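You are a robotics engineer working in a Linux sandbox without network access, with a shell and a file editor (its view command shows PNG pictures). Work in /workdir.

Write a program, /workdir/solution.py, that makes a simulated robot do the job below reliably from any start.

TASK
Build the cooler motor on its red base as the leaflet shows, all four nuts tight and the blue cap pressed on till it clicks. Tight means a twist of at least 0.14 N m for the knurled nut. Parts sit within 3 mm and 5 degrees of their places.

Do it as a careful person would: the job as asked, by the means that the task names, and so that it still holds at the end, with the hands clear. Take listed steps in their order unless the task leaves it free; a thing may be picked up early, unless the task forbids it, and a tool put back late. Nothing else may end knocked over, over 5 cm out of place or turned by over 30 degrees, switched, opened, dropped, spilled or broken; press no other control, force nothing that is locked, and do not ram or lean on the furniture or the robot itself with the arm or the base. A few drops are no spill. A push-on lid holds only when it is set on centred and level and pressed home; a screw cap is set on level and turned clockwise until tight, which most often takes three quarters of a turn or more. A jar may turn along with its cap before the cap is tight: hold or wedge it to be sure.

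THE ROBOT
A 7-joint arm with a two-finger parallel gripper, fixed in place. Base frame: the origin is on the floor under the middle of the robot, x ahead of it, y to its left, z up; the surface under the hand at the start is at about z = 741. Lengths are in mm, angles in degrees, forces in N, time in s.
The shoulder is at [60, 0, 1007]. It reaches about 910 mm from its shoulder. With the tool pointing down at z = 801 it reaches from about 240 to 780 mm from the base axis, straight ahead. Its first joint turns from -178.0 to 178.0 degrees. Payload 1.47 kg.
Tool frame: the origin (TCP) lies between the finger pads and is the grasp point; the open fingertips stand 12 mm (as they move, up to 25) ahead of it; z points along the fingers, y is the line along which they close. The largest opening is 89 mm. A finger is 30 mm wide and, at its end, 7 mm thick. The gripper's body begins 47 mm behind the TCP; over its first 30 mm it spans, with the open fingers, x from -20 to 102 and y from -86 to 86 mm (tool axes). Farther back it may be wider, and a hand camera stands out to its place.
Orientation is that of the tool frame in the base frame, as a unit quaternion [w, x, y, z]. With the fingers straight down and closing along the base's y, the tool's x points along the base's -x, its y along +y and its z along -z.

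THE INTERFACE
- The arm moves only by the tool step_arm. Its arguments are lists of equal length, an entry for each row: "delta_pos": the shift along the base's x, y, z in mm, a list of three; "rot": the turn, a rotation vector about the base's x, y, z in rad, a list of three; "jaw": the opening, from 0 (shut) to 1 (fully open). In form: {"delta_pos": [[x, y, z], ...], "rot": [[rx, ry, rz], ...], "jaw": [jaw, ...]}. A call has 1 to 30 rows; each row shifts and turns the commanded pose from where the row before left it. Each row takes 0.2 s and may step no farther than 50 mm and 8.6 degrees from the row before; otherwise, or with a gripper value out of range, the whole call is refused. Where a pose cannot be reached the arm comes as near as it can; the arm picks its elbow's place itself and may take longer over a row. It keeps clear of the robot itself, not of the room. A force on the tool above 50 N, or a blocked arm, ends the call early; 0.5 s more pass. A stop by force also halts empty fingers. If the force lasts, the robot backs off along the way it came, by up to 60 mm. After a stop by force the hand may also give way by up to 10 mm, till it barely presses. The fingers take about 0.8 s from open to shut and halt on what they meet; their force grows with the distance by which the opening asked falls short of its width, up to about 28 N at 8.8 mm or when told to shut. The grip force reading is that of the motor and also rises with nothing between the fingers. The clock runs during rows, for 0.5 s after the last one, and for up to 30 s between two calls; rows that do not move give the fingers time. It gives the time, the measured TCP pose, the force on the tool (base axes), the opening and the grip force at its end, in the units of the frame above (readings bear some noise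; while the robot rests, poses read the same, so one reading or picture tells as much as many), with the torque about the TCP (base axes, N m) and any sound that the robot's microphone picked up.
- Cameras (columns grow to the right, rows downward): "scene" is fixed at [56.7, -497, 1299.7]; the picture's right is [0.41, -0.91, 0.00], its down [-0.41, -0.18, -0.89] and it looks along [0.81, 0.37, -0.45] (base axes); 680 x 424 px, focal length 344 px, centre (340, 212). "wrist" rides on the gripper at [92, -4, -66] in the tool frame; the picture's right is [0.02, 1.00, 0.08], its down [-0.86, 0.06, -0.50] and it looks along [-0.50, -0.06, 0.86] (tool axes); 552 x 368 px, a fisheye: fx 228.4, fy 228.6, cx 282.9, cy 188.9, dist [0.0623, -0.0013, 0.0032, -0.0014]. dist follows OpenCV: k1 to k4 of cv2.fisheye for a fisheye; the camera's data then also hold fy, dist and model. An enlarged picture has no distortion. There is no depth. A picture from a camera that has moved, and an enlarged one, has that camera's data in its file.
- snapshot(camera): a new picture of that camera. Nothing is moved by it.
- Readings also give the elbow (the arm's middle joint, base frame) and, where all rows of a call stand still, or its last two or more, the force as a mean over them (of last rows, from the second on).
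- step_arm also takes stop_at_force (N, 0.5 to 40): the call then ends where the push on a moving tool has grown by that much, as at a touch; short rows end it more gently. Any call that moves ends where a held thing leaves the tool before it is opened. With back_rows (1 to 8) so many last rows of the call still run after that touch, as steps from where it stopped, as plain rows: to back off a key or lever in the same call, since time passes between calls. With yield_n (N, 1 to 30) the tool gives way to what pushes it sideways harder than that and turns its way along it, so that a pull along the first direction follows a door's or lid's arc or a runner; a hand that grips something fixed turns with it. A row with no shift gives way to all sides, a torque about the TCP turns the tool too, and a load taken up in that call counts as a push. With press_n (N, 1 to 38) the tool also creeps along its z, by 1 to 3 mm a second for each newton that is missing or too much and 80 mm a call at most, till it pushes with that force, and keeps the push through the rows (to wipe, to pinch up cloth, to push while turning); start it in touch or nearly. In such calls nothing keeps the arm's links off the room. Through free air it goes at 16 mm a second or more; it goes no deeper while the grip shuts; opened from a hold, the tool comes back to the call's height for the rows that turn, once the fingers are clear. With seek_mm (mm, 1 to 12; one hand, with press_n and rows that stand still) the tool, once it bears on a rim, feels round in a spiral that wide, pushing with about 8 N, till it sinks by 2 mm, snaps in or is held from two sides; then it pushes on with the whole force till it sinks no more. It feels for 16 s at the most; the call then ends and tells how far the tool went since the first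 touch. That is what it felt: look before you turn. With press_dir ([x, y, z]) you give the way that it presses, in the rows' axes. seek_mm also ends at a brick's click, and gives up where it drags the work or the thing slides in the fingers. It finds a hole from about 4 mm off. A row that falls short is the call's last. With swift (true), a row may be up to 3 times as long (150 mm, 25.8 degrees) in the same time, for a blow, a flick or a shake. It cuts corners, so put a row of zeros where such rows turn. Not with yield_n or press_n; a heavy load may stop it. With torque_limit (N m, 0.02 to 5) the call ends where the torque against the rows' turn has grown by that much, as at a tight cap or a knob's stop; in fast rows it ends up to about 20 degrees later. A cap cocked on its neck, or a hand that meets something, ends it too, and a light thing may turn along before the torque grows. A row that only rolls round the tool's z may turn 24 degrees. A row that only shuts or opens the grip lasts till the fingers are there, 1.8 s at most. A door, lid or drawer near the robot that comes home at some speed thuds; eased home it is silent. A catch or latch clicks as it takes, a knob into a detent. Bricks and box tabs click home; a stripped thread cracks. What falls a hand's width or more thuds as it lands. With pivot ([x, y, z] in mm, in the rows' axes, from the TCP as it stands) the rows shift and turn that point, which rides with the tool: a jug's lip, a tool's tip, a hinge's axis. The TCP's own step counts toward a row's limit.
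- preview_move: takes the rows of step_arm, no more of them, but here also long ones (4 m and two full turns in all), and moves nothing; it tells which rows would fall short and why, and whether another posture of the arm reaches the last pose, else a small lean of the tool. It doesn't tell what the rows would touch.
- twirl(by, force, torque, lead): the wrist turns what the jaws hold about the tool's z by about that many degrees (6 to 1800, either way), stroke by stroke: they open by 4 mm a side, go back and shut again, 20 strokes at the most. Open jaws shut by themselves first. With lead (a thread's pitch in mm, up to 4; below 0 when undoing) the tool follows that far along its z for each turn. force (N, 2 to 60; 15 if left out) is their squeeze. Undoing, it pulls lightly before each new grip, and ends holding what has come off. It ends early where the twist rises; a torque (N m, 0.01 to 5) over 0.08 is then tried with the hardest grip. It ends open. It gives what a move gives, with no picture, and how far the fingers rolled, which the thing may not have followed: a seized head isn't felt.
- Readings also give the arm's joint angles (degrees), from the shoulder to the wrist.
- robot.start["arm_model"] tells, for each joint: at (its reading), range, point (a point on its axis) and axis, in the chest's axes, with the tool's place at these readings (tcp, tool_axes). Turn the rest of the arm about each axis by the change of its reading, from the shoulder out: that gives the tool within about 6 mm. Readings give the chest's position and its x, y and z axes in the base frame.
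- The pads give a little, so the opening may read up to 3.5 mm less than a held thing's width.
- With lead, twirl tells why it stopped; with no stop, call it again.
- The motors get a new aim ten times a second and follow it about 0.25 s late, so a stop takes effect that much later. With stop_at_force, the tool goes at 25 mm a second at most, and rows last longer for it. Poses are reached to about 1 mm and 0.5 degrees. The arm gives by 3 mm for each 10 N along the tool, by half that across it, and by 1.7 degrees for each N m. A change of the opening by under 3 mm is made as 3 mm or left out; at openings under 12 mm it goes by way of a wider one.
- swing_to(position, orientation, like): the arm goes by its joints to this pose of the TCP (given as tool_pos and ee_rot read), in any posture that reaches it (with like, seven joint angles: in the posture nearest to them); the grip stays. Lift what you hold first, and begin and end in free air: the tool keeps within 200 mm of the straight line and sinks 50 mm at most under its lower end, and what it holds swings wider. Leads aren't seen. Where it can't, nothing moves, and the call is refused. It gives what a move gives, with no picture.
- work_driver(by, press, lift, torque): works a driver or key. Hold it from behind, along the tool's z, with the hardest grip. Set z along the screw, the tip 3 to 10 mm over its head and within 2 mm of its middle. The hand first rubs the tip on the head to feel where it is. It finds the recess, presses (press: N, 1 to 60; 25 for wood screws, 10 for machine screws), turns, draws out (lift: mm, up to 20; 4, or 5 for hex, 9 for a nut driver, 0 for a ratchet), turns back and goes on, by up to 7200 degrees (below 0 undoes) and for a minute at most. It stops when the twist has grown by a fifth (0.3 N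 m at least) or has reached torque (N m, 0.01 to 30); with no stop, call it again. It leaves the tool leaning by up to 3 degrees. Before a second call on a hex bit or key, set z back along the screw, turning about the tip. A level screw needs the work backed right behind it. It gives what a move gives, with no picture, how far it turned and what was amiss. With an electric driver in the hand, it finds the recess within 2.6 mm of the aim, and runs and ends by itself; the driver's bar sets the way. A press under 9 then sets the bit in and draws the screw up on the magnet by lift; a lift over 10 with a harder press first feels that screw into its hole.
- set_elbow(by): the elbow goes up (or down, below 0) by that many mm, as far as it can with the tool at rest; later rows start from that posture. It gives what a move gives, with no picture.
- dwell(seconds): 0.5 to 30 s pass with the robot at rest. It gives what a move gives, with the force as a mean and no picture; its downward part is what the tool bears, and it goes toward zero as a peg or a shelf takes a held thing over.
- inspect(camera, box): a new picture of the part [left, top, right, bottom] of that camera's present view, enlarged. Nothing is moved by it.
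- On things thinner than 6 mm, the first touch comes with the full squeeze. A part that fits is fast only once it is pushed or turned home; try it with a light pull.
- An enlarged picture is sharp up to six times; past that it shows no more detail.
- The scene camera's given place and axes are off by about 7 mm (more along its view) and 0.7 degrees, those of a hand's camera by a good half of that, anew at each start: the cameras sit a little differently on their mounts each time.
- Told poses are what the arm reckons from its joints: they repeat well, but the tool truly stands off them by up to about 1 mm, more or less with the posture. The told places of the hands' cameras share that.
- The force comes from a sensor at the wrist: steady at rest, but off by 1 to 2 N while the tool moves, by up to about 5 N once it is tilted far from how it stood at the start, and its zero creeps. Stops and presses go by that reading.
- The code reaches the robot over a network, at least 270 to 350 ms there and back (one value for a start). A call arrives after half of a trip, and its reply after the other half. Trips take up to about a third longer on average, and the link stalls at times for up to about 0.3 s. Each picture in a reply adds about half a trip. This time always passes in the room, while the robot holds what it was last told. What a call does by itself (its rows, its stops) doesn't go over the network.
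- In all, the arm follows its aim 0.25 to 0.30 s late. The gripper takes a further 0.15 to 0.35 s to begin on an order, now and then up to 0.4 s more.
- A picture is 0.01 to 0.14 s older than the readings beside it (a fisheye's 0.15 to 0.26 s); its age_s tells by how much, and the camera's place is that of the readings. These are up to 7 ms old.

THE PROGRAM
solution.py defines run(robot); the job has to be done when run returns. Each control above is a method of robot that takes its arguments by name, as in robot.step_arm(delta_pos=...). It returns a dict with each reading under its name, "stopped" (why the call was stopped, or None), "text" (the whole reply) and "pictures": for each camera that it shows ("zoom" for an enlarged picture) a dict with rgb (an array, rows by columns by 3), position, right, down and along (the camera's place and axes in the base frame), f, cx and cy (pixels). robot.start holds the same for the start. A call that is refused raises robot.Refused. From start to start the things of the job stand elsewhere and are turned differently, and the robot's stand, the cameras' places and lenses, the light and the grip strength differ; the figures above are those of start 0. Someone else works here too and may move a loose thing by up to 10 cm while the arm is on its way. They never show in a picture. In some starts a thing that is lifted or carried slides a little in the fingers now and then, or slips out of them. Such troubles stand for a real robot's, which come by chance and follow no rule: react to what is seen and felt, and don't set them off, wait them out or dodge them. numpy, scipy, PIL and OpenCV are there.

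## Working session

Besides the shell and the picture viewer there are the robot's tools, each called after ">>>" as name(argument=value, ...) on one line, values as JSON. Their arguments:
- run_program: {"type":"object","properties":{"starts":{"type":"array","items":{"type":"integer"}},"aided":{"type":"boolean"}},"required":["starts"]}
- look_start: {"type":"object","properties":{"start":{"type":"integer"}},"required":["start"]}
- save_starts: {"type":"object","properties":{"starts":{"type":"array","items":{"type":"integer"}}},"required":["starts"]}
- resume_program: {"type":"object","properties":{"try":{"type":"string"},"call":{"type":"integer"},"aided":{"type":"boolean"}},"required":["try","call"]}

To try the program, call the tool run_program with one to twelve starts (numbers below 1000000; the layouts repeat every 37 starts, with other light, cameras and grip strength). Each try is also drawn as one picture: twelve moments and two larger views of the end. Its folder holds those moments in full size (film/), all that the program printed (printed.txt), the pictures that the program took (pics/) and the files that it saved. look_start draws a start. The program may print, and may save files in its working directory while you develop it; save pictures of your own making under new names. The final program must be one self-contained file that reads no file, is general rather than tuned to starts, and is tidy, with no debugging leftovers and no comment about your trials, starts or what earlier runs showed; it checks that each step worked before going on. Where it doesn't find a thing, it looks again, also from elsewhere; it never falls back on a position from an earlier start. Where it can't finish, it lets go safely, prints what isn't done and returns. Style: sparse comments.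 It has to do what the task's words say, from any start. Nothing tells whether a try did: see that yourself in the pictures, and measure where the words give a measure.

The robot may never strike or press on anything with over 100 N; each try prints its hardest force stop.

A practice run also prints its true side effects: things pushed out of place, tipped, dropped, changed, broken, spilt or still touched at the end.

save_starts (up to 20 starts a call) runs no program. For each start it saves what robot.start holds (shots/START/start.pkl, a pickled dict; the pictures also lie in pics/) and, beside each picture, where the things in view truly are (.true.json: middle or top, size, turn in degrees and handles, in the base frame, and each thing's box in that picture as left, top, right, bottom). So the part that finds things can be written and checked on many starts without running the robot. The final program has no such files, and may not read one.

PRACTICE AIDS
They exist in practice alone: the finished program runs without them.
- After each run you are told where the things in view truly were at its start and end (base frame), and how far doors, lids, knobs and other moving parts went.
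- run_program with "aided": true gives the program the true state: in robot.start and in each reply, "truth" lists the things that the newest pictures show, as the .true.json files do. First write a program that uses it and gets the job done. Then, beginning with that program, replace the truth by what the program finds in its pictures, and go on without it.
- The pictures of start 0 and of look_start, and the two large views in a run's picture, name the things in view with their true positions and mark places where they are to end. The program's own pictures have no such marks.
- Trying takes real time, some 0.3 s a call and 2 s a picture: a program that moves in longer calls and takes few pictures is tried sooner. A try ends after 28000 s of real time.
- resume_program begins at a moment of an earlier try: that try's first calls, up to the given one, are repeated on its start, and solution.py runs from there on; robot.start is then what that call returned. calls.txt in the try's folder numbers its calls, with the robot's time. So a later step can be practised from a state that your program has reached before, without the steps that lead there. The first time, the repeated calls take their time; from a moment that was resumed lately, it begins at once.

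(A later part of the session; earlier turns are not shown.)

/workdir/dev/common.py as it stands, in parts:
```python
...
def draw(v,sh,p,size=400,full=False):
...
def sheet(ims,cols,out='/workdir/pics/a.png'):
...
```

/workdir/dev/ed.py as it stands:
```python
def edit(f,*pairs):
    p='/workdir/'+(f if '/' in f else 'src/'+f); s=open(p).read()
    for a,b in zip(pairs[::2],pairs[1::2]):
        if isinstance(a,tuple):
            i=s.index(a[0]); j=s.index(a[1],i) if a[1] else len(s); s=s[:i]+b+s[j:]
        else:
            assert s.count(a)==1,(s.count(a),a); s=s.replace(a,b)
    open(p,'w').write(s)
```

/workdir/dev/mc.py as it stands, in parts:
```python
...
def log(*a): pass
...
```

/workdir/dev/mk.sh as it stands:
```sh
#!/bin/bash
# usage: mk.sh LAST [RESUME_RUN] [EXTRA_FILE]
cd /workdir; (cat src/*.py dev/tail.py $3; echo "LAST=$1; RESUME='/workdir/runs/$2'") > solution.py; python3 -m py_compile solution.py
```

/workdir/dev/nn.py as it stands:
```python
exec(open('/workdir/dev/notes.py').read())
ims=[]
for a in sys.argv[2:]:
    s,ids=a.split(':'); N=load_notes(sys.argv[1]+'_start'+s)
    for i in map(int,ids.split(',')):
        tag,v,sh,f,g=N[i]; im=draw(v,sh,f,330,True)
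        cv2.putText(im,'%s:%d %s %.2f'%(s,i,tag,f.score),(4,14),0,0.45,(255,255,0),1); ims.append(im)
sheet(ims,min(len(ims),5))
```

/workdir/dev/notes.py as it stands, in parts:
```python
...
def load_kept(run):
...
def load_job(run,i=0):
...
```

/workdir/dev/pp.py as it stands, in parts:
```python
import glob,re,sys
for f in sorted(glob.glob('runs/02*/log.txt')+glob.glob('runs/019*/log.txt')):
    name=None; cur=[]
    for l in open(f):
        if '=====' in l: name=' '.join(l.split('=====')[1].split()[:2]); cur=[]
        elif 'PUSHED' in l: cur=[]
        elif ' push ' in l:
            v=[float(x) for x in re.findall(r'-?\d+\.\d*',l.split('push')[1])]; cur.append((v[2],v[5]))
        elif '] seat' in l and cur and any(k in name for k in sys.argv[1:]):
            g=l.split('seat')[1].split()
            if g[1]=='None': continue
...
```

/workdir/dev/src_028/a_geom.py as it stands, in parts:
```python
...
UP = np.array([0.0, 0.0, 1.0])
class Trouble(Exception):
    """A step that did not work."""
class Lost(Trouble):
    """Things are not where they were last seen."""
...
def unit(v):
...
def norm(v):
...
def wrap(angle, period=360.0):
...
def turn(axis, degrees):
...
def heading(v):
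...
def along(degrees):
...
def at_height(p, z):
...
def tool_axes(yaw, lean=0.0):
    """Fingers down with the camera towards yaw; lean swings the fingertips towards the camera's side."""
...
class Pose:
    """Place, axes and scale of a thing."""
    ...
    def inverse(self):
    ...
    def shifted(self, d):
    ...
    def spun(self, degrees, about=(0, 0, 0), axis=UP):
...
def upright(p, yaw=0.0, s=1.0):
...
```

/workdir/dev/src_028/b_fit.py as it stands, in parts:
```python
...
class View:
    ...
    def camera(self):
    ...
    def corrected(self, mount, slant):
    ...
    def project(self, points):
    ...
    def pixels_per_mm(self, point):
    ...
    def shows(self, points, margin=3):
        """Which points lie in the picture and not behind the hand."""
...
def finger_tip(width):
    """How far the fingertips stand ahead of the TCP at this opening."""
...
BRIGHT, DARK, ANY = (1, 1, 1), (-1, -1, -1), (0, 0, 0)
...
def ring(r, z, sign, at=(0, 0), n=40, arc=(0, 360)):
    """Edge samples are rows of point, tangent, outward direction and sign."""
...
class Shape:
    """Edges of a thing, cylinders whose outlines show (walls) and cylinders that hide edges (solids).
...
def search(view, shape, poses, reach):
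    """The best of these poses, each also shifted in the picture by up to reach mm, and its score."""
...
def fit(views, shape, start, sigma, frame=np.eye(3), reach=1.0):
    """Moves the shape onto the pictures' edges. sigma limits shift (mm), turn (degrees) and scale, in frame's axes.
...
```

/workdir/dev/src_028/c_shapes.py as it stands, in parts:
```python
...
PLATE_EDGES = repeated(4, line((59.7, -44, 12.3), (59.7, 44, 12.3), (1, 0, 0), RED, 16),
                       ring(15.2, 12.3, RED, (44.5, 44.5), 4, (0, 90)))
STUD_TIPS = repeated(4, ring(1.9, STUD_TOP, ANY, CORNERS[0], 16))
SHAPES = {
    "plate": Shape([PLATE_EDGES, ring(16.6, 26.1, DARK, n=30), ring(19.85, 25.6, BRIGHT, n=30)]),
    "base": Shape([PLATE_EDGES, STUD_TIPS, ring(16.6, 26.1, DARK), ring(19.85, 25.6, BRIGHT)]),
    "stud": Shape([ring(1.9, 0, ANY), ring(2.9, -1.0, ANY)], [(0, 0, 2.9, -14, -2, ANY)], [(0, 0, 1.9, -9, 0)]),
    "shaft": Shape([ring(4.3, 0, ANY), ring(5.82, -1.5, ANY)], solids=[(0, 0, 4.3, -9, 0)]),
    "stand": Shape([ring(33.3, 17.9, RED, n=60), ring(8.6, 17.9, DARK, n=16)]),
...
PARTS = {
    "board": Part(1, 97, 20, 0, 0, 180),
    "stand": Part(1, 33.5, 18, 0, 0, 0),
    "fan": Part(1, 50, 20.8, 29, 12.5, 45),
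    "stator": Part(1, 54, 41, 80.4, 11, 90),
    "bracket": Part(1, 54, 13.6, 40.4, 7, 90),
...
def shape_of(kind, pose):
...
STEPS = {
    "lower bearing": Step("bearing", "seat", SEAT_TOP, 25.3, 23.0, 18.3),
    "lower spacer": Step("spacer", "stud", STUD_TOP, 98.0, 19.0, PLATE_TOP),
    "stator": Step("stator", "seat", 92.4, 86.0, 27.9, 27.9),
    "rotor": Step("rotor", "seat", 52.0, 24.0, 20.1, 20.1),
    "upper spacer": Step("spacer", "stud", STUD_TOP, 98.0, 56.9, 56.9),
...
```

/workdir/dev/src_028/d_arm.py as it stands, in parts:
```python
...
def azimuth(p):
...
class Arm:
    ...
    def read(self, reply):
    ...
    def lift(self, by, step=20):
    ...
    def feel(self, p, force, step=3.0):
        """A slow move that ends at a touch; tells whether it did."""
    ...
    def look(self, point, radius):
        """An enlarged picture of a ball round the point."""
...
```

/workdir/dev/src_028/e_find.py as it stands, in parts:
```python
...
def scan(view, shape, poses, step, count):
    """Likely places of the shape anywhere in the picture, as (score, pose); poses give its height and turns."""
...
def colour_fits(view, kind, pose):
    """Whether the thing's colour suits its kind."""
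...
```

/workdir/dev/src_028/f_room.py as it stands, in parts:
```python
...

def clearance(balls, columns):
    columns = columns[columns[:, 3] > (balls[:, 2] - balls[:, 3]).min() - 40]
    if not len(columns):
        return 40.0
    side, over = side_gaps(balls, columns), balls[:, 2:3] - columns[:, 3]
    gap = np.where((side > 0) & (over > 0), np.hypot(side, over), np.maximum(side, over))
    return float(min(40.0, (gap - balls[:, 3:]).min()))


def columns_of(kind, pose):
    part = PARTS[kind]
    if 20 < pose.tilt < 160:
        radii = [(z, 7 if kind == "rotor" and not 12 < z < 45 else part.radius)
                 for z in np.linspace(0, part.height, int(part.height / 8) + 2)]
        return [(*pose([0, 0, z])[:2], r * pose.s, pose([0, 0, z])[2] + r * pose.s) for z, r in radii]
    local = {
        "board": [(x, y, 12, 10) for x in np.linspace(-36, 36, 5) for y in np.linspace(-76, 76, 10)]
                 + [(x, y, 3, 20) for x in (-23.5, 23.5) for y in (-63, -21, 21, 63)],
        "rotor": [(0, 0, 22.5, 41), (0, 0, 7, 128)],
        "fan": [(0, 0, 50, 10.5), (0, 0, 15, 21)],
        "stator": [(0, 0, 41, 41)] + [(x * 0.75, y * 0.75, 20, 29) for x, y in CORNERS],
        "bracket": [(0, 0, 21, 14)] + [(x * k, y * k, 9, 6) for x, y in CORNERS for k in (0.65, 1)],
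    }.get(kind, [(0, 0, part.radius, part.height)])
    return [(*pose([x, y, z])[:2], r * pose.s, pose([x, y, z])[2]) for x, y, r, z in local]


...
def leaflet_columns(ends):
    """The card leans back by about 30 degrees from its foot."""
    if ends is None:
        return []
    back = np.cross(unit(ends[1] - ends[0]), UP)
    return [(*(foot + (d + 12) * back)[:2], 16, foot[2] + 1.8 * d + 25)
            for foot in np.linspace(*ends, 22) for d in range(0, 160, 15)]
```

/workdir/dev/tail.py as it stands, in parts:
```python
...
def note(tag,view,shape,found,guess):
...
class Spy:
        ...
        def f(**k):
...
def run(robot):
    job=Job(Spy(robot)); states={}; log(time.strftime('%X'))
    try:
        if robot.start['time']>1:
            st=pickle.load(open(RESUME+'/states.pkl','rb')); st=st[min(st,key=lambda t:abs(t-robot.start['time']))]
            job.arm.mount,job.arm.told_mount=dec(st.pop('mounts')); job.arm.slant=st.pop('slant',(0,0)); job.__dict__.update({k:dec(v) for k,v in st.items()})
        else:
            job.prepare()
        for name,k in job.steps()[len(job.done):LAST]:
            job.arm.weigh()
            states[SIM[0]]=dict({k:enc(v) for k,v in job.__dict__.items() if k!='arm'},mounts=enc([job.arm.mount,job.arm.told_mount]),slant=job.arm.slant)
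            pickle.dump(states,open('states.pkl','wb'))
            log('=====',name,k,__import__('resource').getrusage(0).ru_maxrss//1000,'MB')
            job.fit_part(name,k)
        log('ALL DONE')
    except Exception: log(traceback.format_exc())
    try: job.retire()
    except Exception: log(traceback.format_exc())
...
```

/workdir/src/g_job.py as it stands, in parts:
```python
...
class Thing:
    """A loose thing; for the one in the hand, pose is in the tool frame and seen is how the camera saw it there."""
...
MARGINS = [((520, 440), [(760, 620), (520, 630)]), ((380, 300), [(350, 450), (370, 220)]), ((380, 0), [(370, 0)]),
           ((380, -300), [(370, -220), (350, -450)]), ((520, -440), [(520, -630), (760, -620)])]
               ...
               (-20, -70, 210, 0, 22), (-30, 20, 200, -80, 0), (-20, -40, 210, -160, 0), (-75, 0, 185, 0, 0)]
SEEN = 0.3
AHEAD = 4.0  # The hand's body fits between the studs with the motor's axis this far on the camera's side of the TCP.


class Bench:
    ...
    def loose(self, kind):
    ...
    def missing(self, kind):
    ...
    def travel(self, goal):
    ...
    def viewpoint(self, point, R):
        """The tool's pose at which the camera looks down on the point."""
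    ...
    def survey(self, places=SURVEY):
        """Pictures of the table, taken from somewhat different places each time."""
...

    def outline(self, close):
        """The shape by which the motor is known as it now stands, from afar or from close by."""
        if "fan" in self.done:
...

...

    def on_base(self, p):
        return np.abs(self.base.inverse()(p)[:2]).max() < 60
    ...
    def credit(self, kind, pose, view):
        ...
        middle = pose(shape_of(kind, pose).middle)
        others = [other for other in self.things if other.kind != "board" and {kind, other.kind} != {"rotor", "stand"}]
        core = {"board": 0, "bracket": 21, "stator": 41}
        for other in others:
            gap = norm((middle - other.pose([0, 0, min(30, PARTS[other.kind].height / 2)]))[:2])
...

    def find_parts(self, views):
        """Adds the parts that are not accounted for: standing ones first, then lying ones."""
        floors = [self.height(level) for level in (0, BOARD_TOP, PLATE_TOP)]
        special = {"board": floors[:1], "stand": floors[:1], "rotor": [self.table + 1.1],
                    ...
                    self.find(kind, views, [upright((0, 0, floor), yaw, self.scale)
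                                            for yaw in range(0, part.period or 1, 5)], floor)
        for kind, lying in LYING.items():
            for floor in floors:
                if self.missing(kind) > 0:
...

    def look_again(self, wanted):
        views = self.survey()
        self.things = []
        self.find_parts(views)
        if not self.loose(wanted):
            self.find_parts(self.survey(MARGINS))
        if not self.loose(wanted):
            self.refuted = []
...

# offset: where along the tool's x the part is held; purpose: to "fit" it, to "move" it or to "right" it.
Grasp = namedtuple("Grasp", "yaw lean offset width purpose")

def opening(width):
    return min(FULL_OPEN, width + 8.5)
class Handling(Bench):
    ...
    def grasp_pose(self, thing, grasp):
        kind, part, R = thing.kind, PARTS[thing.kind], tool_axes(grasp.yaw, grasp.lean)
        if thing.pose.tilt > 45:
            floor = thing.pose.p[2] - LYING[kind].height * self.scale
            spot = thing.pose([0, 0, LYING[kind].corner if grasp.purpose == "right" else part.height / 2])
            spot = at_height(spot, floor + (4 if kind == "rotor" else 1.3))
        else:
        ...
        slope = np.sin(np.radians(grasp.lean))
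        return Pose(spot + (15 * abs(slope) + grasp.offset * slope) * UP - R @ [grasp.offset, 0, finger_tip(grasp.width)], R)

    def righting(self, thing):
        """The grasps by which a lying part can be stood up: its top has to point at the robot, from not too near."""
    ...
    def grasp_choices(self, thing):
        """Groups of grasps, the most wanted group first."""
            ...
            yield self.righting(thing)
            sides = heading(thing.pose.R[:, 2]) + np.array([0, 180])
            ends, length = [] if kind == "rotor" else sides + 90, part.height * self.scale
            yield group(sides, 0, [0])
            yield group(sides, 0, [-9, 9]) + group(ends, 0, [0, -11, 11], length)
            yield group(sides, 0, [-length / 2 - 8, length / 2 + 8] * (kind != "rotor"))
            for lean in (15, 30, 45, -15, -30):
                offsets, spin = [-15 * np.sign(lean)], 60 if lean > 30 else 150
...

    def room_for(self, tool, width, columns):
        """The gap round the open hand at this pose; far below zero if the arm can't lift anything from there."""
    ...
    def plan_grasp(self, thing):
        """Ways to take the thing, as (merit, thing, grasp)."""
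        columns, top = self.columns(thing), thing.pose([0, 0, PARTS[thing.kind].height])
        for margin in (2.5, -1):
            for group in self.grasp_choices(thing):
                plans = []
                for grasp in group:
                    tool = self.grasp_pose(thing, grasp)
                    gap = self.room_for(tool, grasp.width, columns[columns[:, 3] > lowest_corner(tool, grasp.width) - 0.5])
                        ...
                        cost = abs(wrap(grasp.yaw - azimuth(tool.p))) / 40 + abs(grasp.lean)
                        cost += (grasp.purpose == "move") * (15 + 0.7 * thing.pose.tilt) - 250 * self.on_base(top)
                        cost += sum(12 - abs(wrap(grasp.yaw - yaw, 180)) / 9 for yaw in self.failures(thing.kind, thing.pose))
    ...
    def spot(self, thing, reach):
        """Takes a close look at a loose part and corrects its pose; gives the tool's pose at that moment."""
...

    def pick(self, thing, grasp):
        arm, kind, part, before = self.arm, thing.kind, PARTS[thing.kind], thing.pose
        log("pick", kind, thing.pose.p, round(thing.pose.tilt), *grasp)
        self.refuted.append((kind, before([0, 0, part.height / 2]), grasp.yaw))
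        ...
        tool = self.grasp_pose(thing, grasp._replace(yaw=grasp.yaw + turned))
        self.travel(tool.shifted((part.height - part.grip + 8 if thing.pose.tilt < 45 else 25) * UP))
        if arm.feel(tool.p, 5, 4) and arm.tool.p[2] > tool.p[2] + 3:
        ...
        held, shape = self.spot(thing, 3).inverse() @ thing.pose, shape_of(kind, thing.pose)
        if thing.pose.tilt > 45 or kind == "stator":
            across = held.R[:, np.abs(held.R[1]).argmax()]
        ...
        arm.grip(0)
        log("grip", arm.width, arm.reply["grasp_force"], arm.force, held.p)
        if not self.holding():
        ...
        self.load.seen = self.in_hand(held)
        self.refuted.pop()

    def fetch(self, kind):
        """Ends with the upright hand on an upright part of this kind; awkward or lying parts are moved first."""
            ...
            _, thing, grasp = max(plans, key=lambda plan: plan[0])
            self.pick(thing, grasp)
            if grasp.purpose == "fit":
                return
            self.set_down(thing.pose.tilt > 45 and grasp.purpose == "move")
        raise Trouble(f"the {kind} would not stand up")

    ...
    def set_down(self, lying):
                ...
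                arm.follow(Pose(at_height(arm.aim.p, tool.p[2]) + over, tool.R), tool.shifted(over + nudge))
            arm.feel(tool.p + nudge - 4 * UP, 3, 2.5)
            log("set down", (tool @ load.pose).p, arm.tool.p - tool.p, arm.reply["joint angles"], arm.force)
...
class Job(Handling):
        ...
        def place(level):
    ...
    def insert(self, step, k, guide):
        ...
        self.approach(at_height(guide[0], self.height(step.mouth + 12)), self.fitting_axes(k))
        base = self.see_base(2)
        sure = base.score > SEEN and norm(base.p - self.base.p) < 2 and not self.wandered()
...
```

View /workdir/pics/a.png

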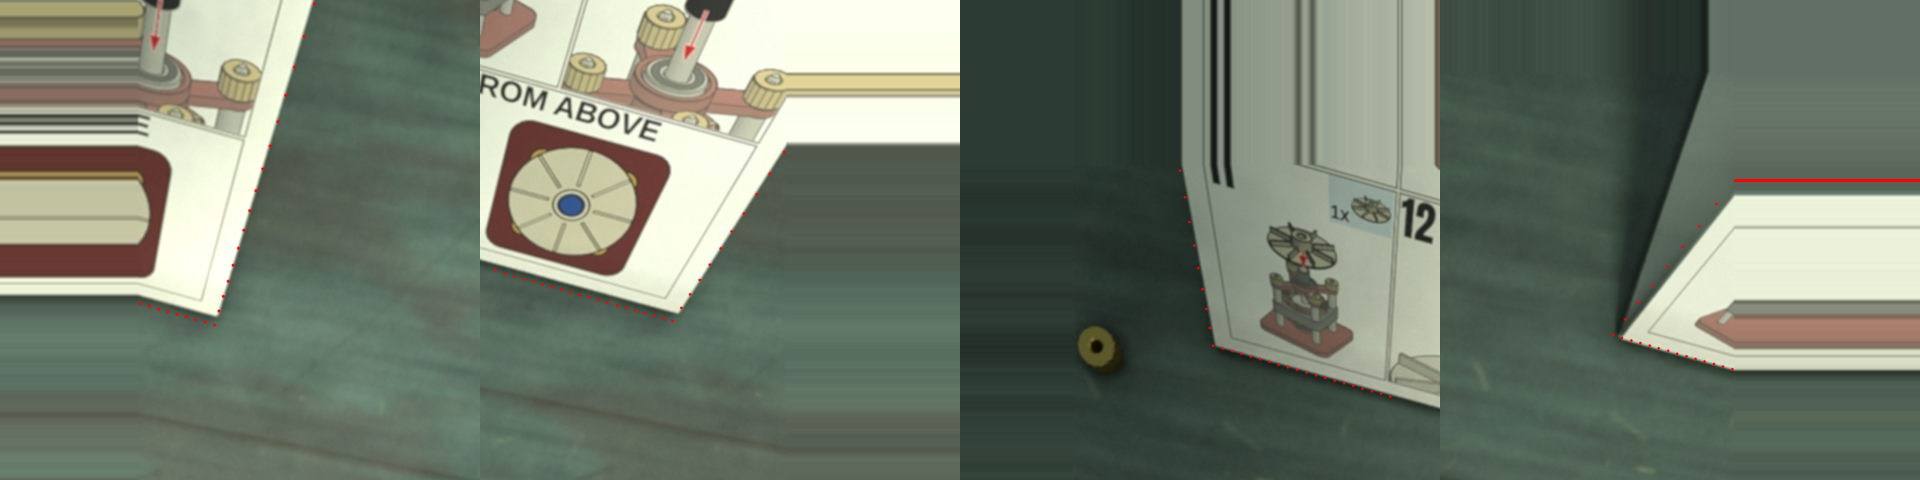

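```bash
cd /workdir && cat > /tmp/e.py <<'E'
exec(open('/workdir/dev/ed.py').read())
edit('f_room.py',
('def columns_of(kind, pose):','    local = {'),
'''def drum_columns(kind, pose):
    """The thick part of a lying rotor."""
    if kind != "rotor" or pose.tilt < 45:
        return []
    centre, across = pose([0, 0, 28.5]), unit(np.cross(UP, pose.R[:, 2]))
    return [(*(centre + y * across)[:2], 13 * pose.s, centre[2] + 22.5 * pose.s) for y in (-11, 0, 11)]


def columns_of(kind, pose):
    part = PARTS[kind]
    if 20 < pose.tilt < 160:
        r = (7 if kind == "rotor" else part.radius) * pose.s
        axis = pose(np.linspace(0 * UP, part.height * UP, int(part.height / 8) + 2))
        return [(x, y, r, z + r) for x, y, z in axis] + drum_columns(kind, pose)
''',
'''    return [(*(foot + (d + 12) * back)[:2], 16, foot[2] + 1.8 * d + 25)
            for foot in np.linspace(*ends, 22) for d in range(0, 160, 15)]
''','''    stairs = 0.6 * np.arange(1, 18) ** 2
    return [(*(foot + (near + 13) * back)[:2], 16, foot[2] + 1.8 * far)
            for foot in np.linspace(*ends, 22) for near, far in zip(stairs, stairs[1:])]
''',
'''    columns = columns[columns[:, 3] > (balls[:, 2] - balls[:, 3]).min() - 40]
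    if not len(columns):
''','''    low, high = (balls[:, :3] - balls[:, 3:]).min(0) - 15, (balls[:, :3] + balls[:, 3:]).max(0) + 15
    outside = np.maximum(low[:2] - columns[:, :2], columns[:, :2] - high[:2]).max(1)
    columns = columns[(columns[:, 3] > low[2]) & (outside < columns[:, 2])]
    if not len(columns):
''',
"        return 40.0\n","        return 15.0\n",
"min(40.0, (gap","min(15.0, (gap",
'''def clearance(balls, columns):
''','''def clearance(balls, columns):
    """The smallest gap between them, up to 15 mm."""
''')
edit('g_job.py',
('    def outline(self, close):','    def on_base(self, p):'),
'''    def outlines(self, close):
        """The shapes by which the motor may be known as it now stands, from afar or from close by."""
        shapes, level = {}, STEPS["fan"].home
        if "sleeve" in self.done and self.missing("fan") + self.done.count("fan") > 0:
            shapes["fan"] = Shape([ring(49.9, level + 2.5, BRIGHT, n=64)] + close * [ring(14.3, level + 20.7, BRIGHT, n=24)])
        if not close and not self.done:
            shapes["plate"] = SHAPES["plate"]
        elif "fan" not in self.done:
            shapes["plate"] = Shape([PLATE_EDGES] + close * [STUD_TIPS], solids=("stator" in self.done) * [(0, 0, 46, 39, 57)])
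        return shapes

    def find_base(self, views, sizes):
        poses, found = [upright((0, 0, self.table), yaw, s) for yaw in range(0, 90, 6) for s in sizes], []
        for kind, shape in self.outlines(False).items():
            for view in views:
                for _, pose in scan(view, shape, poses, 2.5, 2):
                    pose = fit([view], shape, pose, [3, 3, 0, 0, 0, 5, np.ptp(sizes)], reach=5)
                    if pose.share > 0.6 and pose.score > SEEN and colour_fits(view, kind, pose):
                        found.append(pose)
        if not found:
            raise Trouble("the red base is not in view")
        return max(found, key=lambda pose: pose.score)

    def see_base(self, guess, reach, turns=(0,)):
        view, fits = self.arm.look(guess([0, 0, 70]), 80), []
        for shape in self.outlines(True).values():
            _, found = search(view, shape, [guess.spun(a) for a in turns], reach)
            fits.append(fit([view], shape, found, [3, 3, 0, 0, 0, 3, 0], reach=1.5))
            note("base" if reach > 2 else "recheck", view, shape, fits[-1], guess)
        return max(fits, key=lambda pose: pose.score)

    def hover(self, R):
        """Puts the camera over the motor and takes the base's pose afresh."""
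        guess = self.base
        for again in (False, True):
            if again:
                found = self.find_base(self.survey(), [self.scale])
                guess = upright(found.p, guess.yaw + wrap(found.yaw - guess.yaw, 90), self.scale)
            self.travel(self.viewpoint(guess.p, R))
            for reach, turns in ((3, [0]), (10, sorted(range(-44, 45, 2), key=abs))):
                found = self.see_base(guess, reach, turns)
                if found.score > (0.35 if again else 0.45):
                    self.base = found
                    return
        raise Trouble("the base is not where it was")

''',
'self.see_base(2)','self.see_base(self.base, 2)',
'''        others = [other for other in self.things if other.kind != "board" and {kind, other.kind} != {"rotor", "stand"}]
        core = {"board": 0, "bracket": 21, "stator": 41}
''','''        others = [other for other in self.things if other.kind != "board" and {kind, other.kind} != {"rotor", "stand"}]
        core = {"board": 0, "stand": 12, "fan": 17, "bracket": 21, "stator": 41}
''',
('    def find_parts(self, views):','        floors = '),
'''    def find_parts(self, views, racks=()):
        """Adds the parts that are not accounted for, the standing ones first; racks that don't show stay as they were."""
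''',
'''                                            for yaw in range(0, part.period or 1, 5)], floor)
''','''                                            for yaw in range(0, part.period or 1, 5)], floor)
            self.things += [rack for rack in racks if rack.kind == kind and self.missing(kind)]
''',
'''        views = self.survey()
        self.things = []
        self.find_parts(views)
''','''        views, racks = self.survey(), self.loose("board") + self.loose("stand")
        self.things = []
        self.find_parts(views, racks)
''',
('# offset: where along','def opening'),
'''# offset: where along the tool's x the part is held; purpose: to "fit" it, to "move" it or to "right" it;
# rise: how much higher than usual the fingers stay.
Grasp = namedtuple("Grasp", "yaw lean offset width purpose rise", defaults=[0])

# Leans of the tool, each with how far it may then be spun from the outward direction.
LEANS = [(lean, 55) for lean in (12, 20, 28, 35, 41, 47, 53)] + [(lean, 150) for lean in (15, -15, 28, -28)]


''',
'''        return Pose(spot + (15 * abs(slope) + grasp.offset * slope) * UP - R @ [grasp.offset, 0, finger_tip(grasp.width)], R)
''','''        spot += (15 * abs(slope) + grasp.offset * slope + grasp.rise) * UP
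        return Pose(spot - R @ [grasp.offset, 0, finger_tip(grasp.width)], R)
''',
('            for lean in (15, 30, 45, -15, -30):','    def room_for'),
'''            faces, depth = [(sides, width), (ends, length)], min(9, 0.9 * part.radius)
        else:
            any_yaw = outward + np.arange(-150, 151, 10)
            square = thing.pose.yaw + np.arange(0, 360, 90 if kind == "stator" else 45)
            yield group(square if part.period else any_yaw, 0, [AHEAD * (kind in ("bearing", "stator"))], purpose="fit")
            yield group([] if part.period else any_yaw, 0, [-11, 11])
            faces, depth = [(square if kind == "stator" else any_yaw, width)], 5
        # Leaning fingers take the part at their lower corner, or else as far from it as leaves them deep enough.
        for higher in (0, depth):
            for lean, spin in LEANS:
                offset = np.sign(lean) * np.clip(higher / np.sin(np.radians(abs(lean))) - 15, -12.5, 11)
                yield [grasp for yaws, across in faces for grasp in group(yaws, lean, [offset], across, spin=spin)]

''',
'''        columns, top = self.columns(thing), thing.pose([0, 0, PARTS[thing.kind].height])
        for margin in (2.5, -1):
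            for group in self.grasp_choices(thing):
                plans = []
                for grasp in group:
                    tool''','''        columns = np.array([*self.columns(thing), *drum_columns(thing.kind, thing.pose)])
        top = thing.pose([0, 0, PARTS[thing.kind].height])
        for margin, rise in [(2.5, 0)] + [(-1, rise) for rise in range(0, 19, 3)]:
            for group in self.grasp_choices(thing):
                plans = []
                for grasp in group:
                    grasp = grasp._replace(purpose="move", rise=rise) if rise else grasp
                    tool''',
'''(15 + 0.7 * thing.pose.tilt) - 250''','''(15 + 0.7 * thing.pose.tilt + 50 * rise) - 250''',
('    def pick(self, thing, grasp):','        arm, kind'),
'''    def pick(self, thing, grasp):
        """Takes the thing; tells whether it is held as planned, which it isn't if it rested on another thing."""
''',
('        self.travel(tool.shifted((part.height - part.grip + 8','        if thing.pose.tilt > 45 or kind == "stator":'),
'''        self.travel(tool.shifted(max(part.height - part.grip + 8, 27) * UP))
        early = arm.tool.p[2] - tool.p[2] if arm.feel(tool.p, 5, 4) else 0
        if early > 22:
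            raise Lost(f"something is in the way of the {kind}")
        held, shape, exact = arm.tool.inverse() @ thing.pose, shape_of(kind, thing.pose), False
        if early > 3:
            arm.lift(2.5)
        else:
            with contextlib.suppress(Lost):
                held, exact = self.spot(thing, 3).inverse() @ thing.pose, True
''',
'''        self.refuted.pop()
''','''        self.refuted.pop()
        return exact
''',
'''            self.pick(thing, grasp)
            if grasp.purpose == "fit":
                return
            self.set_down(thing.pose.tilt > 45 and grasp.purpose == "move")
''','''            purpose = grasp.purpose if self.pick(thing, grasp) else "move"
            if purpose == "fit":
                return
            self.set_down(thing.pose.tilt > 45 and purpose == "move")
''',
'arm.feel(tool.p + nudge - 4 * UP, 3, 2.5)','arm.feel(tool.p + nudge - 24 * UP, 3, 2.5)',
'''        log("grip", arm.width,''','''        log("grip", "INEXACT" * (not exact), early, arm.width,''')
E
python3 /tmp/e.py && sed -i 's/Pool(4)/Pool(2)/' dev/mc.py && export OMP_NUM_THREADS=1 OPENBLAS_NUM_THREADS=1 && time python3 dev/mc.py
```

```text
715 9 {('free', True): (5, 242), ('free', False): (3, 141), ('leaflet', True): (1, 34)}
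(39, 'cap', True, 'leaflet', 790, (28, np.float64(4.170490213705612), np.float64(18.651069739421352), 'move', 3))
(66, 'cap', False, 'base', 607, (-15, np.float64(-4.318516525781366), np.float64(21.699980686470294), 'move', 12))
(82, 'nut', True, 'leaflet', 852, None)
(100, 'nut', True, 'base', 606, (-15, np.float64(-11.0), np.float64(19.4948279958024), 'move', 3))
(141, 'spacer', True, 'board', 511, (15, np.float64(-12.5), np.float64(12.472418805774982), 'move', 3))
(149, 'spacer', True, 'board', 457, (15, np.float64(6.907197740236072), np.float64(26.256033049602955), 'move', 3))
(173, 'nut', False, 'leaflet', 790, (28, np.float64(-4.349727659052437), np.float64(19.162172388910378), 'move', 12))
(194, 'cap', True, 'free', 875, None)
(207, 'spacer', True, 'base', 509, (28, np.float64(-2.922591165365464), np.float64(12.77100486817342), 'move', 3))
(217, 'nut', True, 'leaflet', 773, (47, np.float64(-2.6940528501126426), np.float64(12.016578804633488), 'move', 3))
(240, 'sleeve', True, 'leaflet', 795, (28, np.float64(2.6368509966091622), np.float64(18.222292276519397), 'move', 9))
(244, 'cap', True, 'base', 604, (-28, np.float64(-4.170490213705612), np.float64(17.498151080403478), 'move', 3))
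(289, 'nut', True, 'free', 892, None)
(379, 'nut', False, 'leaflet', 797, (47, np.float64(-8.163362694507024), np.float64(18.97777768445055), 'move', 3))
(464, 'spacer', True, 'nut', 637, (15, np.float64(6.907197740236072), np.float64(27.562136392700445), 'move', 3))
(480, 'nut', False, 'leaflet', 751, (47, np.float64(-8.163362694507024), np.float64(19.32547956080293), 'move', 3))
(493, 'cap', True, 'leaflet', 775, (28, np.float64(4.170490213705612), np.float64(18.696594504054886), 'move', 3))
(514, 'sleeve', True, 'board', 589, (41, np.float64(-12.5), np.float64(17.92575036066608), 'move', 6))
(596, 'nut', True, 'cap', 640, (41, np.float64(-12.5), np.float64(11.846990137884795), 'move', 3))
(698, 'nut', True, 'free', 844, None)
(916, 'nut', True, 'base', 609, (-15, np.float64(-11.0), np.float64(19.570543329386762), 'move', 3))
(943, 'nut', True, 'free', 907, None)
(951, 'nut', False, 'free', 885, None)
(1002, 'bearing', False, 'free', 895, None)
(1042, 'nut', True, 'cap', 646, (28, np.float64(4.170490213705612), np.float64(12.016578804633488), 'move', 3))
(1045, 'nut', True, 'leaflet', 766, (47, np.float64(-2.6940528501126426), np.float64(11.607248496838196), 'move', 3))
(1061, 'cap', True, 'free', 841, None)
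(1066, 'cap', False, 'base', 611, (-15, np.float64(-4.318516525781366), np.float64(21.699980686470294), 'move', 12))
(1104, 'sleeve', False, 'free', 932, None)
(1120, 'nut', True, 'leaflet', 753, (53, np.float64(-3.7307790765939686), np.float64(11.607248496838196), 'move', 3))
real	0m42.851s
user	1m9.592s
sys	0m7.658s
```

```bash
cd /workdir && for r in 028_start37 027_start20; do grep "base score" runs/$r/log.txt | tail -2 | cut -c1-90; grep -n "INJECT" runs/$r/log.txt | tail -1;  done; for r in 24 38 39 44; do grep  "INJECT\|SLIP True" runs/028_start$r/log.txt | tail -1 | cut -c1-50; tail -2 runs/028_start$r/calls.txt | cut -c1-100; done; python3 dev/nn.py 028 37:$(grep "base score" runs/028_start37/log.txt | tail -1 | sed 's/.*#\([0-9]*\).*/\1/'); cp pics/a.png pics/b.png; python3 dev/nn.py 027 20:$(grep "base score" runs/027_start20/log.txt | tail -1 | sed 's/.*#\([0-9]*\).*/\1/'); python3 -c "
import cv2,numpy as np
cv2.imwrite('pics/a.png',np.hstack([cv2.imread('pics/b.png'),cv2.imread('pics/a.png')]))"
```

```text
[455 974s 1745r]   #79 base score 0.64 share 1.00 d(tool) [-0.13  0.47 -0.  ] s 1.000 rot 
[493 1085s 2062r]   #80 base score 0.67 share 1.00 d(tool) [-0.07 -0.23  0.  ] s 1.000 rot
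168:[362 720s 859r] INJECT rotor
[547 1055s 872r]   #116 base score 0.63 share 1.00 d(tool) [ 0.03 -0.16 -0.  ] s 1.000 rot
[586 1130s 933r]   #118 base score 0.62 share 1.00 d(tool) [-0.12  0.27 -0.  ] s 1.000 rot
226:[374 720s 610r] INJECT bracket
[536 1058s 1165r] SLIP True [ 666.6 -260.4  807. ]
797 1575.9 s step_arm
798 1578.3 s swing_to
[1016 2093s 3478r] SLIP True [606.9  -8.2 936.8] [
1090 2223.6 s step_arm
1091 2225.6 s swing_to
[428 885s 1378r] SLIP True [ 562.7 -418.6  842.8] 
625 1430.5 s step_arm
626 1432.9 s swing_to
[1304 2595s 3522r] SLIP True [ 579.1 -157.8  934.4
1433 2879.6 s step_arm
1434 2881.7 s swing_to
```

View /workdir/pics/a.png

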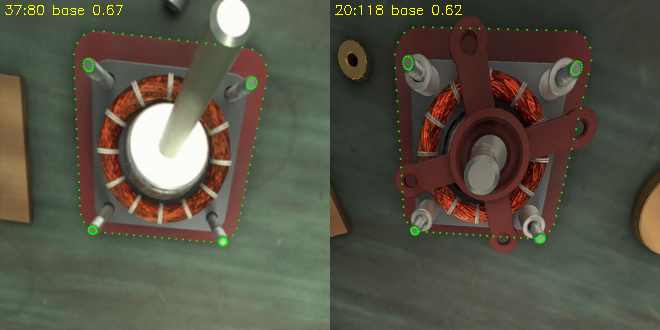

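```bash
cd /workdir && cat > /tmp/e.py <<'E'
exec(open('/workdir/dev/ed.py').read())
edit('g_job.py',
'''    def look_again(self, wanted):
''','''    def find_askew(self, kind, views):
        """Adds a large part that has come to rest on the motor but not in its place."""
        shape, fits = SHAPES[kind], []
        tilts = [(tilt, along(a)) for tilt in range(0, 41, 8) for a in np.arange(0, 360, 360 / max(0.75 * tilt, 1))]
        for level in range(45, 106, 15):
            poses = [upright(self.axis(None, level), yaw, self.scale).spun(tilt, (0, 0, 20), axis)
                     for yaw in range(0, PARTS[kind].period or 1, 6) for tilt, axis in tilts]
            _, pose = search(views[0], shape, poses, 25)
            fits.append(fit(views, shape, fit(views[:1], shape, pose, FREELY, reach=3), FREELY, reach=3))
        best = max(fits, key=lambda pose: pose.score)
        note("askew " + kind, views[0], shape, best, self.base)
        if best.score > 0.45:
            self.things.append(Thing(kind, best))

    def look_again(self, wanted):
''',
'''        if not self.loose(wanted):
            self.find_parts(self.survey(MARGINS))
''','''        if not self.loose(wanted) and wanted in ("stator", "rotor", "bracket"):
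            outward, views = azimuth(self.base.p), []
            for side in (0, 90):
                point = at_height(self.base.p + side * along(outward + 90), self.table + 290)
                self.travel(self.viewpoint(point, tool_axes(outward)))
                views.append(self.arm.look(self.axis(None, 110), 95))
            self.find_askew(wanted, views)
        if not self.loose(wanted):
            self.find_parts(self.survey(MARGINS))
''',
'''SEEN = 0.3
''','''SEEN = 0.3
FREELY = [5, 5, 8, 8, 8, 8, 0]
''')
E
python3 /tmp/e.py; cat > /tmp/k1.py <<'E'
exec(open('/workdir/dev/notes.py').read())
ims=[]
def note(tag,v,sh,f,g):
    print(tag,round(f.score,2),'mid',f([0,0,PARTS[kind].height/2])-job.base.p,'tilt',round(f.tilt),'yaw',round(wrap(f.yaw-g.yaw,90)),round(time.time()-t0))
    for w in vs: ims.append(draw(w,sh,f,300))
for run,kind,idx in (('028_start37','rotor',-1),('027_start20','bracket',-1),('028_start24','bracket',-1),('028_start43','rotor',-1),('028_start43','stator',0)):
    job=load_job(run,-1); K=[k for k in load_kept(run) if k[0]=='survey' and len(k[1])==11]
    p=job.axis(None,110); vs=[v for k in (K[1:] if idx else K[:1]) for v in k[1] if v.shows(p[None],10)[0]][-6:]
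    if not idx: vs=[v.corrected(job.arm.mount,job.arm.slant) for v in vs]
    vs.sort(key=lambda v:norm(v.project(p)-np.array(v.rgb.shape[1::-1])/2)); vs=[vs[0],max(vs,key=lambda v:norm(v.camera.p-vs[0].camera.p))]
    t0=time.time(); job.find_askew(kind,vs)
sheet(ims,6)
E
python3 /tmp/k1.py
```

```text
askew rotor 0.31 mid [ 28.8   -5.83 114.34] tilt 39 yaw 3 5
askew bracket 0.68 mid [ 1.42 -3.3  78.8 ] tilt 1 yaw -27 151
askew bracket 0.15 mid [-15.07 -20.43  57.88] tilt 31 yaw -32 148
askew rotor 0.32 mid [ 35.01  14.34 127.71] tilt 32 yaw 0 5
askew stator 0.22 mid [ 9.09 10.38 67.76] tilt 42 yaw 4 75
```

View /workdir/pics/a.png

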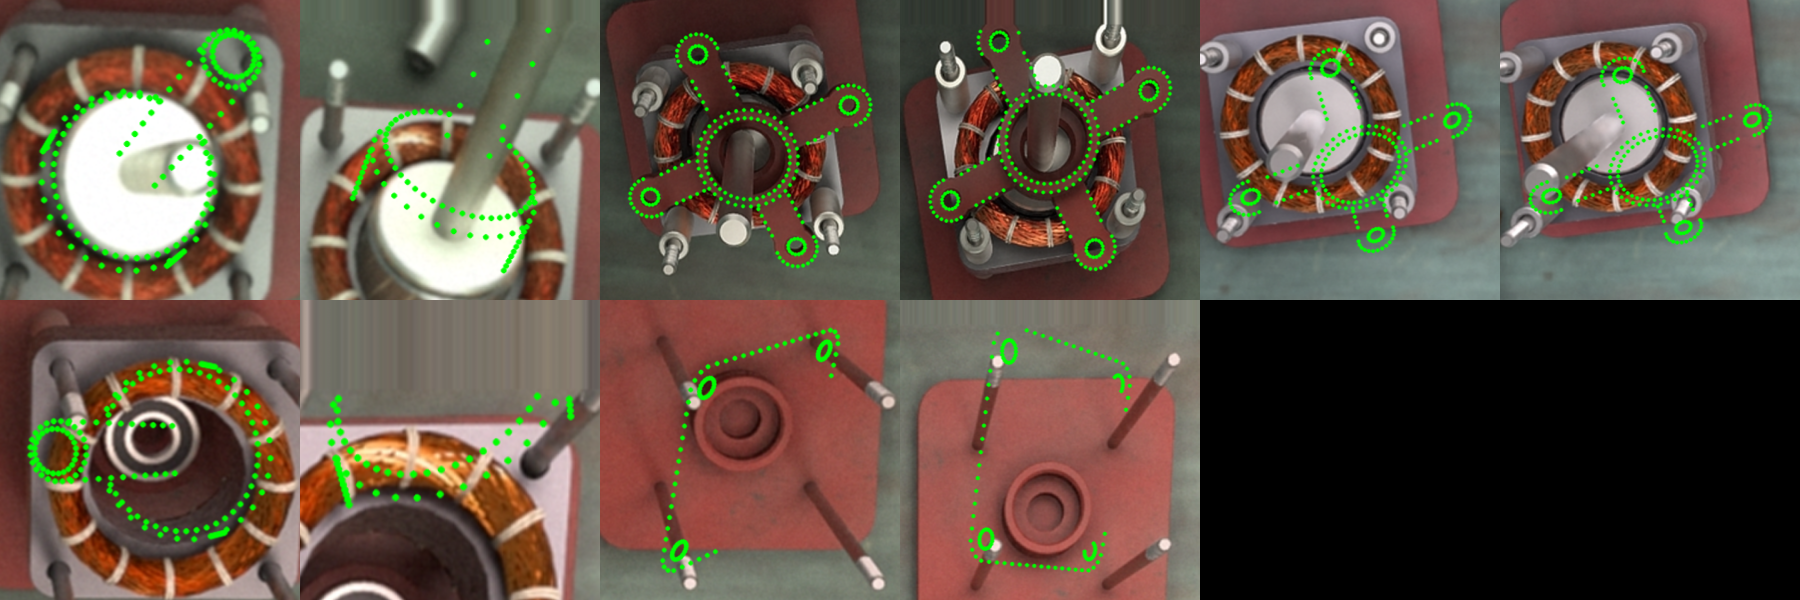

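```bash
cd /workdir && cat > /tmp/e.py <<'E'
exec(open('/workdir/dev/ed.py').read())
edit('g_job.py',
('        shape, fits = SHAPES[kind], []\n        tilts','        best = max(fits'),
'''        shape, step, fits = SHAPES[kind], 2.5 if kind == "rotor" else 12, []
        tilts = [turn(along(a), k * step) for k in range(int(40 / step) + 1) for a in np.arange(0, 360, 360 / max(6 * k, 1))]
        axes = [tilt @ turn(UP, yaw) for tilt in tilts for yaw in range(0, PARTS[kind].period or 1, 6)]
        for level in range(70, 135, 15):
            poses = [Pose(self.axis(None, level - shape.middle[2]), R, self.scale) for R in axes]
            for _, pose in scan(views[0], shape, poses, 1.5, 2):
                fits.append(fit(views, shape, fit(views[:1], shape, pose, FREELY, reach=3), FREELY, reach=3))
''',
'best = max(fits, key=lambda pose: pose.score)','best = max(fits, key=lambda pose: pose.score * pose.share, default=Pose(self.base.p))',
'if best.score > 0.45:','if best.score * best.share > 0.4:')
E
python3 /tmp/e.py; python3 - <<'E'
s=open('/tmp/k1.py').read()
s=s.replace("    t0=time.time();","""    def crop(v):
        v=copy.copy(v); h=int(95*v.pixels_per_mm(p)); c=np.round(v.project(p)).astype(int); lo=np.maximum(c-h,0)
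        v.rgb=v.rgb[lo[1]:c[1]+h,lo[0]:c[0]+h].copy(); v.c=v.c-lo; return v
    vs=[crop(v) for v in vs]
    t0=time.time();""")
open('/tmp/k1.py','w').write(s)
E
python3 /tmp/k1.py
```

```text
askew rotor 0.53 mid [15.33 -5.11 94.2 ] tilt 24 yaw 0 26
askew bracket 0.68 mid [ 1.42 -3.3  78.8 ] tilt 1 yaw -27 23
askew bracket 0.15 mid [ 1.73 30.15 89.29] tilt 36 yaw 12 23
askew rotor 0.25 mid [22.7  13.42 92.87] tilt 24 yaw 4 23
askew stator 0.19 mid [ 0.75 -0.22 56.5 ] tilt 21 yaw -6 14
```

View /workdir/pics/a.png

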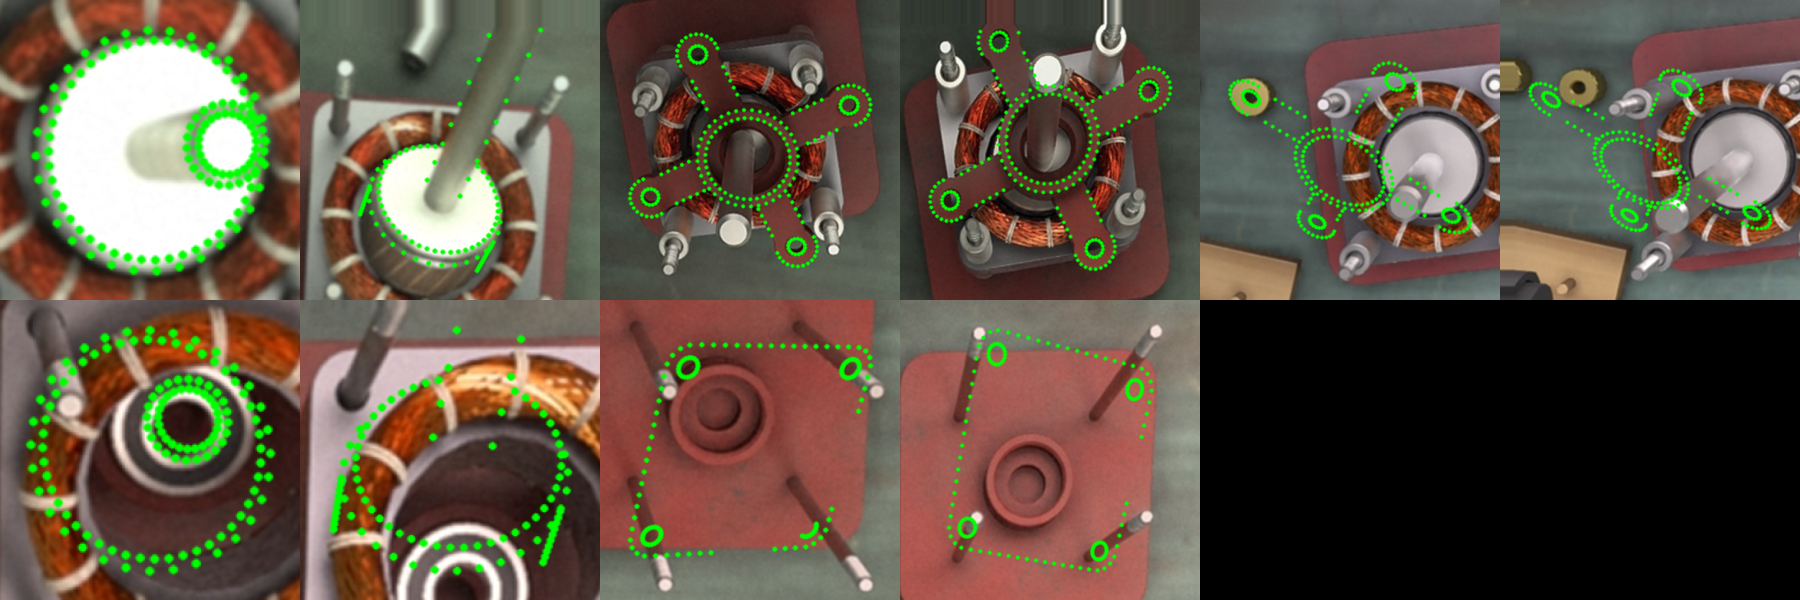

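```bash
cd /workdir && cat > /tmp/e.py <<'E'
exec(open('/workdir/dev/ed.py').read())
edit('g_job.py',
'''        if best.score * best.share > 0.4:
''','''        twist = abs(wrap(best.yaw - self.base.yaw, 90)) if PARTS[kind].period else 0
        on_guide = norm((best(shape.middle) - self.base.p)[:2]) < 4 and twist < 5 and best.tilt < 10
        if best.score * best.share > 0.35 and not on_guide:
''',
'''        if thing.pose.tilt > 45:
            yield self.righting(thing)
            sides = heading(thing.pose.R[:, 2]) + np.array([0, 180])
''','''        sides = heading(thing.pose.R[:, 2]) + np.array([0, 180])
        if thing.pose.tilt > 45:
            yield self.righting(thing)
''',
'''            any_yaw = outward + np.arange(-150, 151, 10)
''','''            any_yaw, purpose = (outward + np.arange(-150, 151, 10), "fit") if thing.pose.tilt < 4 else (sides, "move")
''',
'''"stator"))], purpose="fit")''','''"stator"))], purpose=purpose)''')
edit('dev/tail.py',
'''            st=pickle.load(open(RESUME+'/states.pkl','rb')); st=st[min(st,key=lambda t:abs(t-robot.start['time']))]
''','''            import glob,re
            now=robot.start['time']; runs=glob.glob(RESUME)
            r=min(runs,key=lambda r:abs(float(open(r+'/calls.txt').read().split('\\n')[-2].split()[1])-now))
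            st=pickle.load(open(r+'/states.pkl','rb')); t=max(t for t in st if t<now+3); st=st[t]; log('resumed',r)
            if now>t+5:
                kind=[s.kind for s in STEPS.values() for _ in range(4 if s.guide=='stud' else 1)][len(st['done'])]
                st['things']=[x for x in st['things'] if x[1]['kind']!=kind]; st['surveys']=3
                globals()['LAST']=len(st['done'])+1+(kind=='fan')
''')
E
python3 /tmp/e.py; dev/mk.sh 20 '02[78]_start*'; for r in 028_start37 027_start20 028_start55; do tail -1 runs/$r/calls.txt; done
```

```text
530 1193.8 s swing_to
624 1203.1 s swing_to
1415 2665.8 s step_arm
```

>>> resume_program(try="028_start37", call=530, aided=true)

```text
start 37: the program ran to its end; ended at 1358 s after 65 calls; force stops 0; side effects: wm spacer1 was dropped, not set down; picture: runs/029_start37/film.png
truly, at the start (base frame, mm): motor base middle [597.0, -34.0, 793.0], turned -88.0 degrees; sealed bearing middle [785.0, 108.0, 746.0], turned -67.0 degrees; sealed bearing middle [722.0, 193.0, 746.0], turned -78.0 degrees; stud spacer middle [576.0, 204.0, 764.0], turned -118.0 degrees; stud spacer middle [550.0, 153.0, 764.0], turned 134.0 degrees; stud spacer middle [573.0, 112.0, 764.0], turned -122.0 degrees; stud spacer middle [546.0, 93.0, 764.0], turned 80.0 degrees; stud spacer middle [600.0, 196.0, 764.0], turned 86.0 degrees; stud spacer middle [623.0, 168.0, 764.0], turned 132.0 degrees; stud spacer middle [601.0, 108.0, 764.0], turned 9.0 degrees; stud spacer middle [599.0, 78.0, 764.0], turned 132.0 degrees; rewound stator middle [531.0, -167.0, 762.0], turned -93.0 degrees; motor rotor middle [522.0, -324.0, 806.0], turned -114.0 degrees; bearing bracket middle [673.0, -199.0, 748.0],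 turned -123.0 degrees; shaft sleeve middle [751.0, 147.0, 750.0], turned -81.0 degrees; cooling fan middle [672.0, -339.0, 751.0], turned -68.0 degrees
truly, at the end (base frame, mm): motor base middle [598.0, -34.0, 793.0], turned -89.0 degrees; sealed bearing middle [785.0, 108.0, 746.0], turned -67.0 degrees; stud spacer middle [576.0, 204.0, 764.0], turned -118.0 degrees; stud spacer middle [687.0, -35.0, 747.0], turned 66.0 degrees; stud spacer middle [631.0, -66.0, 767.0], turned -24.0 degrees; stud spacer middle [600.0, 196.0, 764.0], turned 86.0 degrees; stud spacer middle [629.0, -2.0, 767.0], turned 106.0 degrees; stud spacer middle [601.0, 108.0, 764.0], turned 9.0 degrees; rewound stator middle [598.0, -35.0, 789.0], turned -89.0 degrees; motor rotor middle [597.0, -35.0, 826.0], turned -53.0 degrees; bearing bracket middle [673.0, -199.0, 748.0], turned -123.0 degrees; shaft sleeve middle [751.0, 147.0, 750.0], turned -81.0 degrees; cooling fan middle [672.0, -339.0, 751.0], turned -68.0 degrees; knurled nut middle [691.0, 287.0, 747.0], turned -74.0 degrees; knurled nut middle [715.0, 127.0, 747.0], turned -103.0 degrees; knurled nut middle [689.0, 57.0, 747.0], turned -87.0 degrees
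```

>>> resume_program(try="027_start20", call=624, aided=true)

```text
start 20: the program ran to its end; ended at 1368 s after 68 calls; force stops 0; side effects: none; picture: runs/030_start20/film.png
truly, at the start (base frame, mm): motor base middle [615.0, -38.0, 785.0], turned -77.0 degrees; sealed bearing middle [791.0, 70.0, 737.0], turned -109.0 degrees; sealed bearing middle [766.0, 188.0, 737.0], turned -90.0 degrees; stud spacer middle [476.0, 211.0, 755.0], turned -166.0 degrees; stud spacer middle [463.0, 172.0, 755.0], turned 53.0 degrees; stud spacer middle [489.0, 140.0, 755.0], turned -69.0 degrees; stud spacer middle [511.0, 92.0, 755.0], turned -177.0 degrees; stud spacer middle [506.0, 210.0, 755.0], turned 27.0 degrees; stud spacer middle [524.0, 174.0, 755.0], turned -112.0 degrees; stud spacer middle [526.0, 144.0, 755.0], turned 30.0 degrees; stud spacer middle [570.0, 143.0, 755.0], turned 73.0 degrees; rewound stator middle [745.0, -46.0, 753.0], turned -87.0 degrees; motor rotor middle [620.0, -197.0, 799.0], turned -28.0 degrees; bearing bracket middle [728.0, -186.0, 738.0], turned -84.0 degrees; shaft sleeve middle [752.0, 272.0, 740.0], turned -120.0 degrees; cooling fan middle [689.0, -311.0, 742.0], turned -97.0 degrees
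truly, at the end (base frame, mm): motor base middle [614.0, -38.0, 785.0], turned -77.0 degrees; sealed bearing middle [791.0, 70.0, 737.0], turned -109.0 degrees; stud spacer middle [653.0, -62.0, 803.0], turned -167.0 degrees; stud spacer middle [590.0, -77.0, 758.0], turned -100.0 degrees; stud spacer middle [654.0, -62.0, 758.0], turned 133.0 degrees; stud spacer middle [638.0, 2.0, 803.0], turned 102.0 degrees; stud spacer middle [575.0, -13.0, 803.0], turned -136.0 degrees; stud spacer middle [590.0, -76.0, 803.0], turned -36.0 degrees; stud spacer middle [638.0, 1.0, 758.0], turned 43.0 degrees; rewound stator middle [614.0, -37.0, 781.0], turned -77.0 degrees; motor rotor middle [614.0, -38.0, 817.0], turned 6.0 degrees; bearing bracket middle [614.0, -37.0, 824.0], turned -167.0 degrees; shaft sleeve middle [752.0, 272.0, 740.0], turned -120.0 degrees; cooling fan middle [689.0, -311.0, 742.0], turned -97.0 degrees; knurled nut middle [683.0, 97.0, 737.0], turned -80.0 degrees; knurled nut middle [638.0, 60.0, 737.0], turned -107.0 degrees
```

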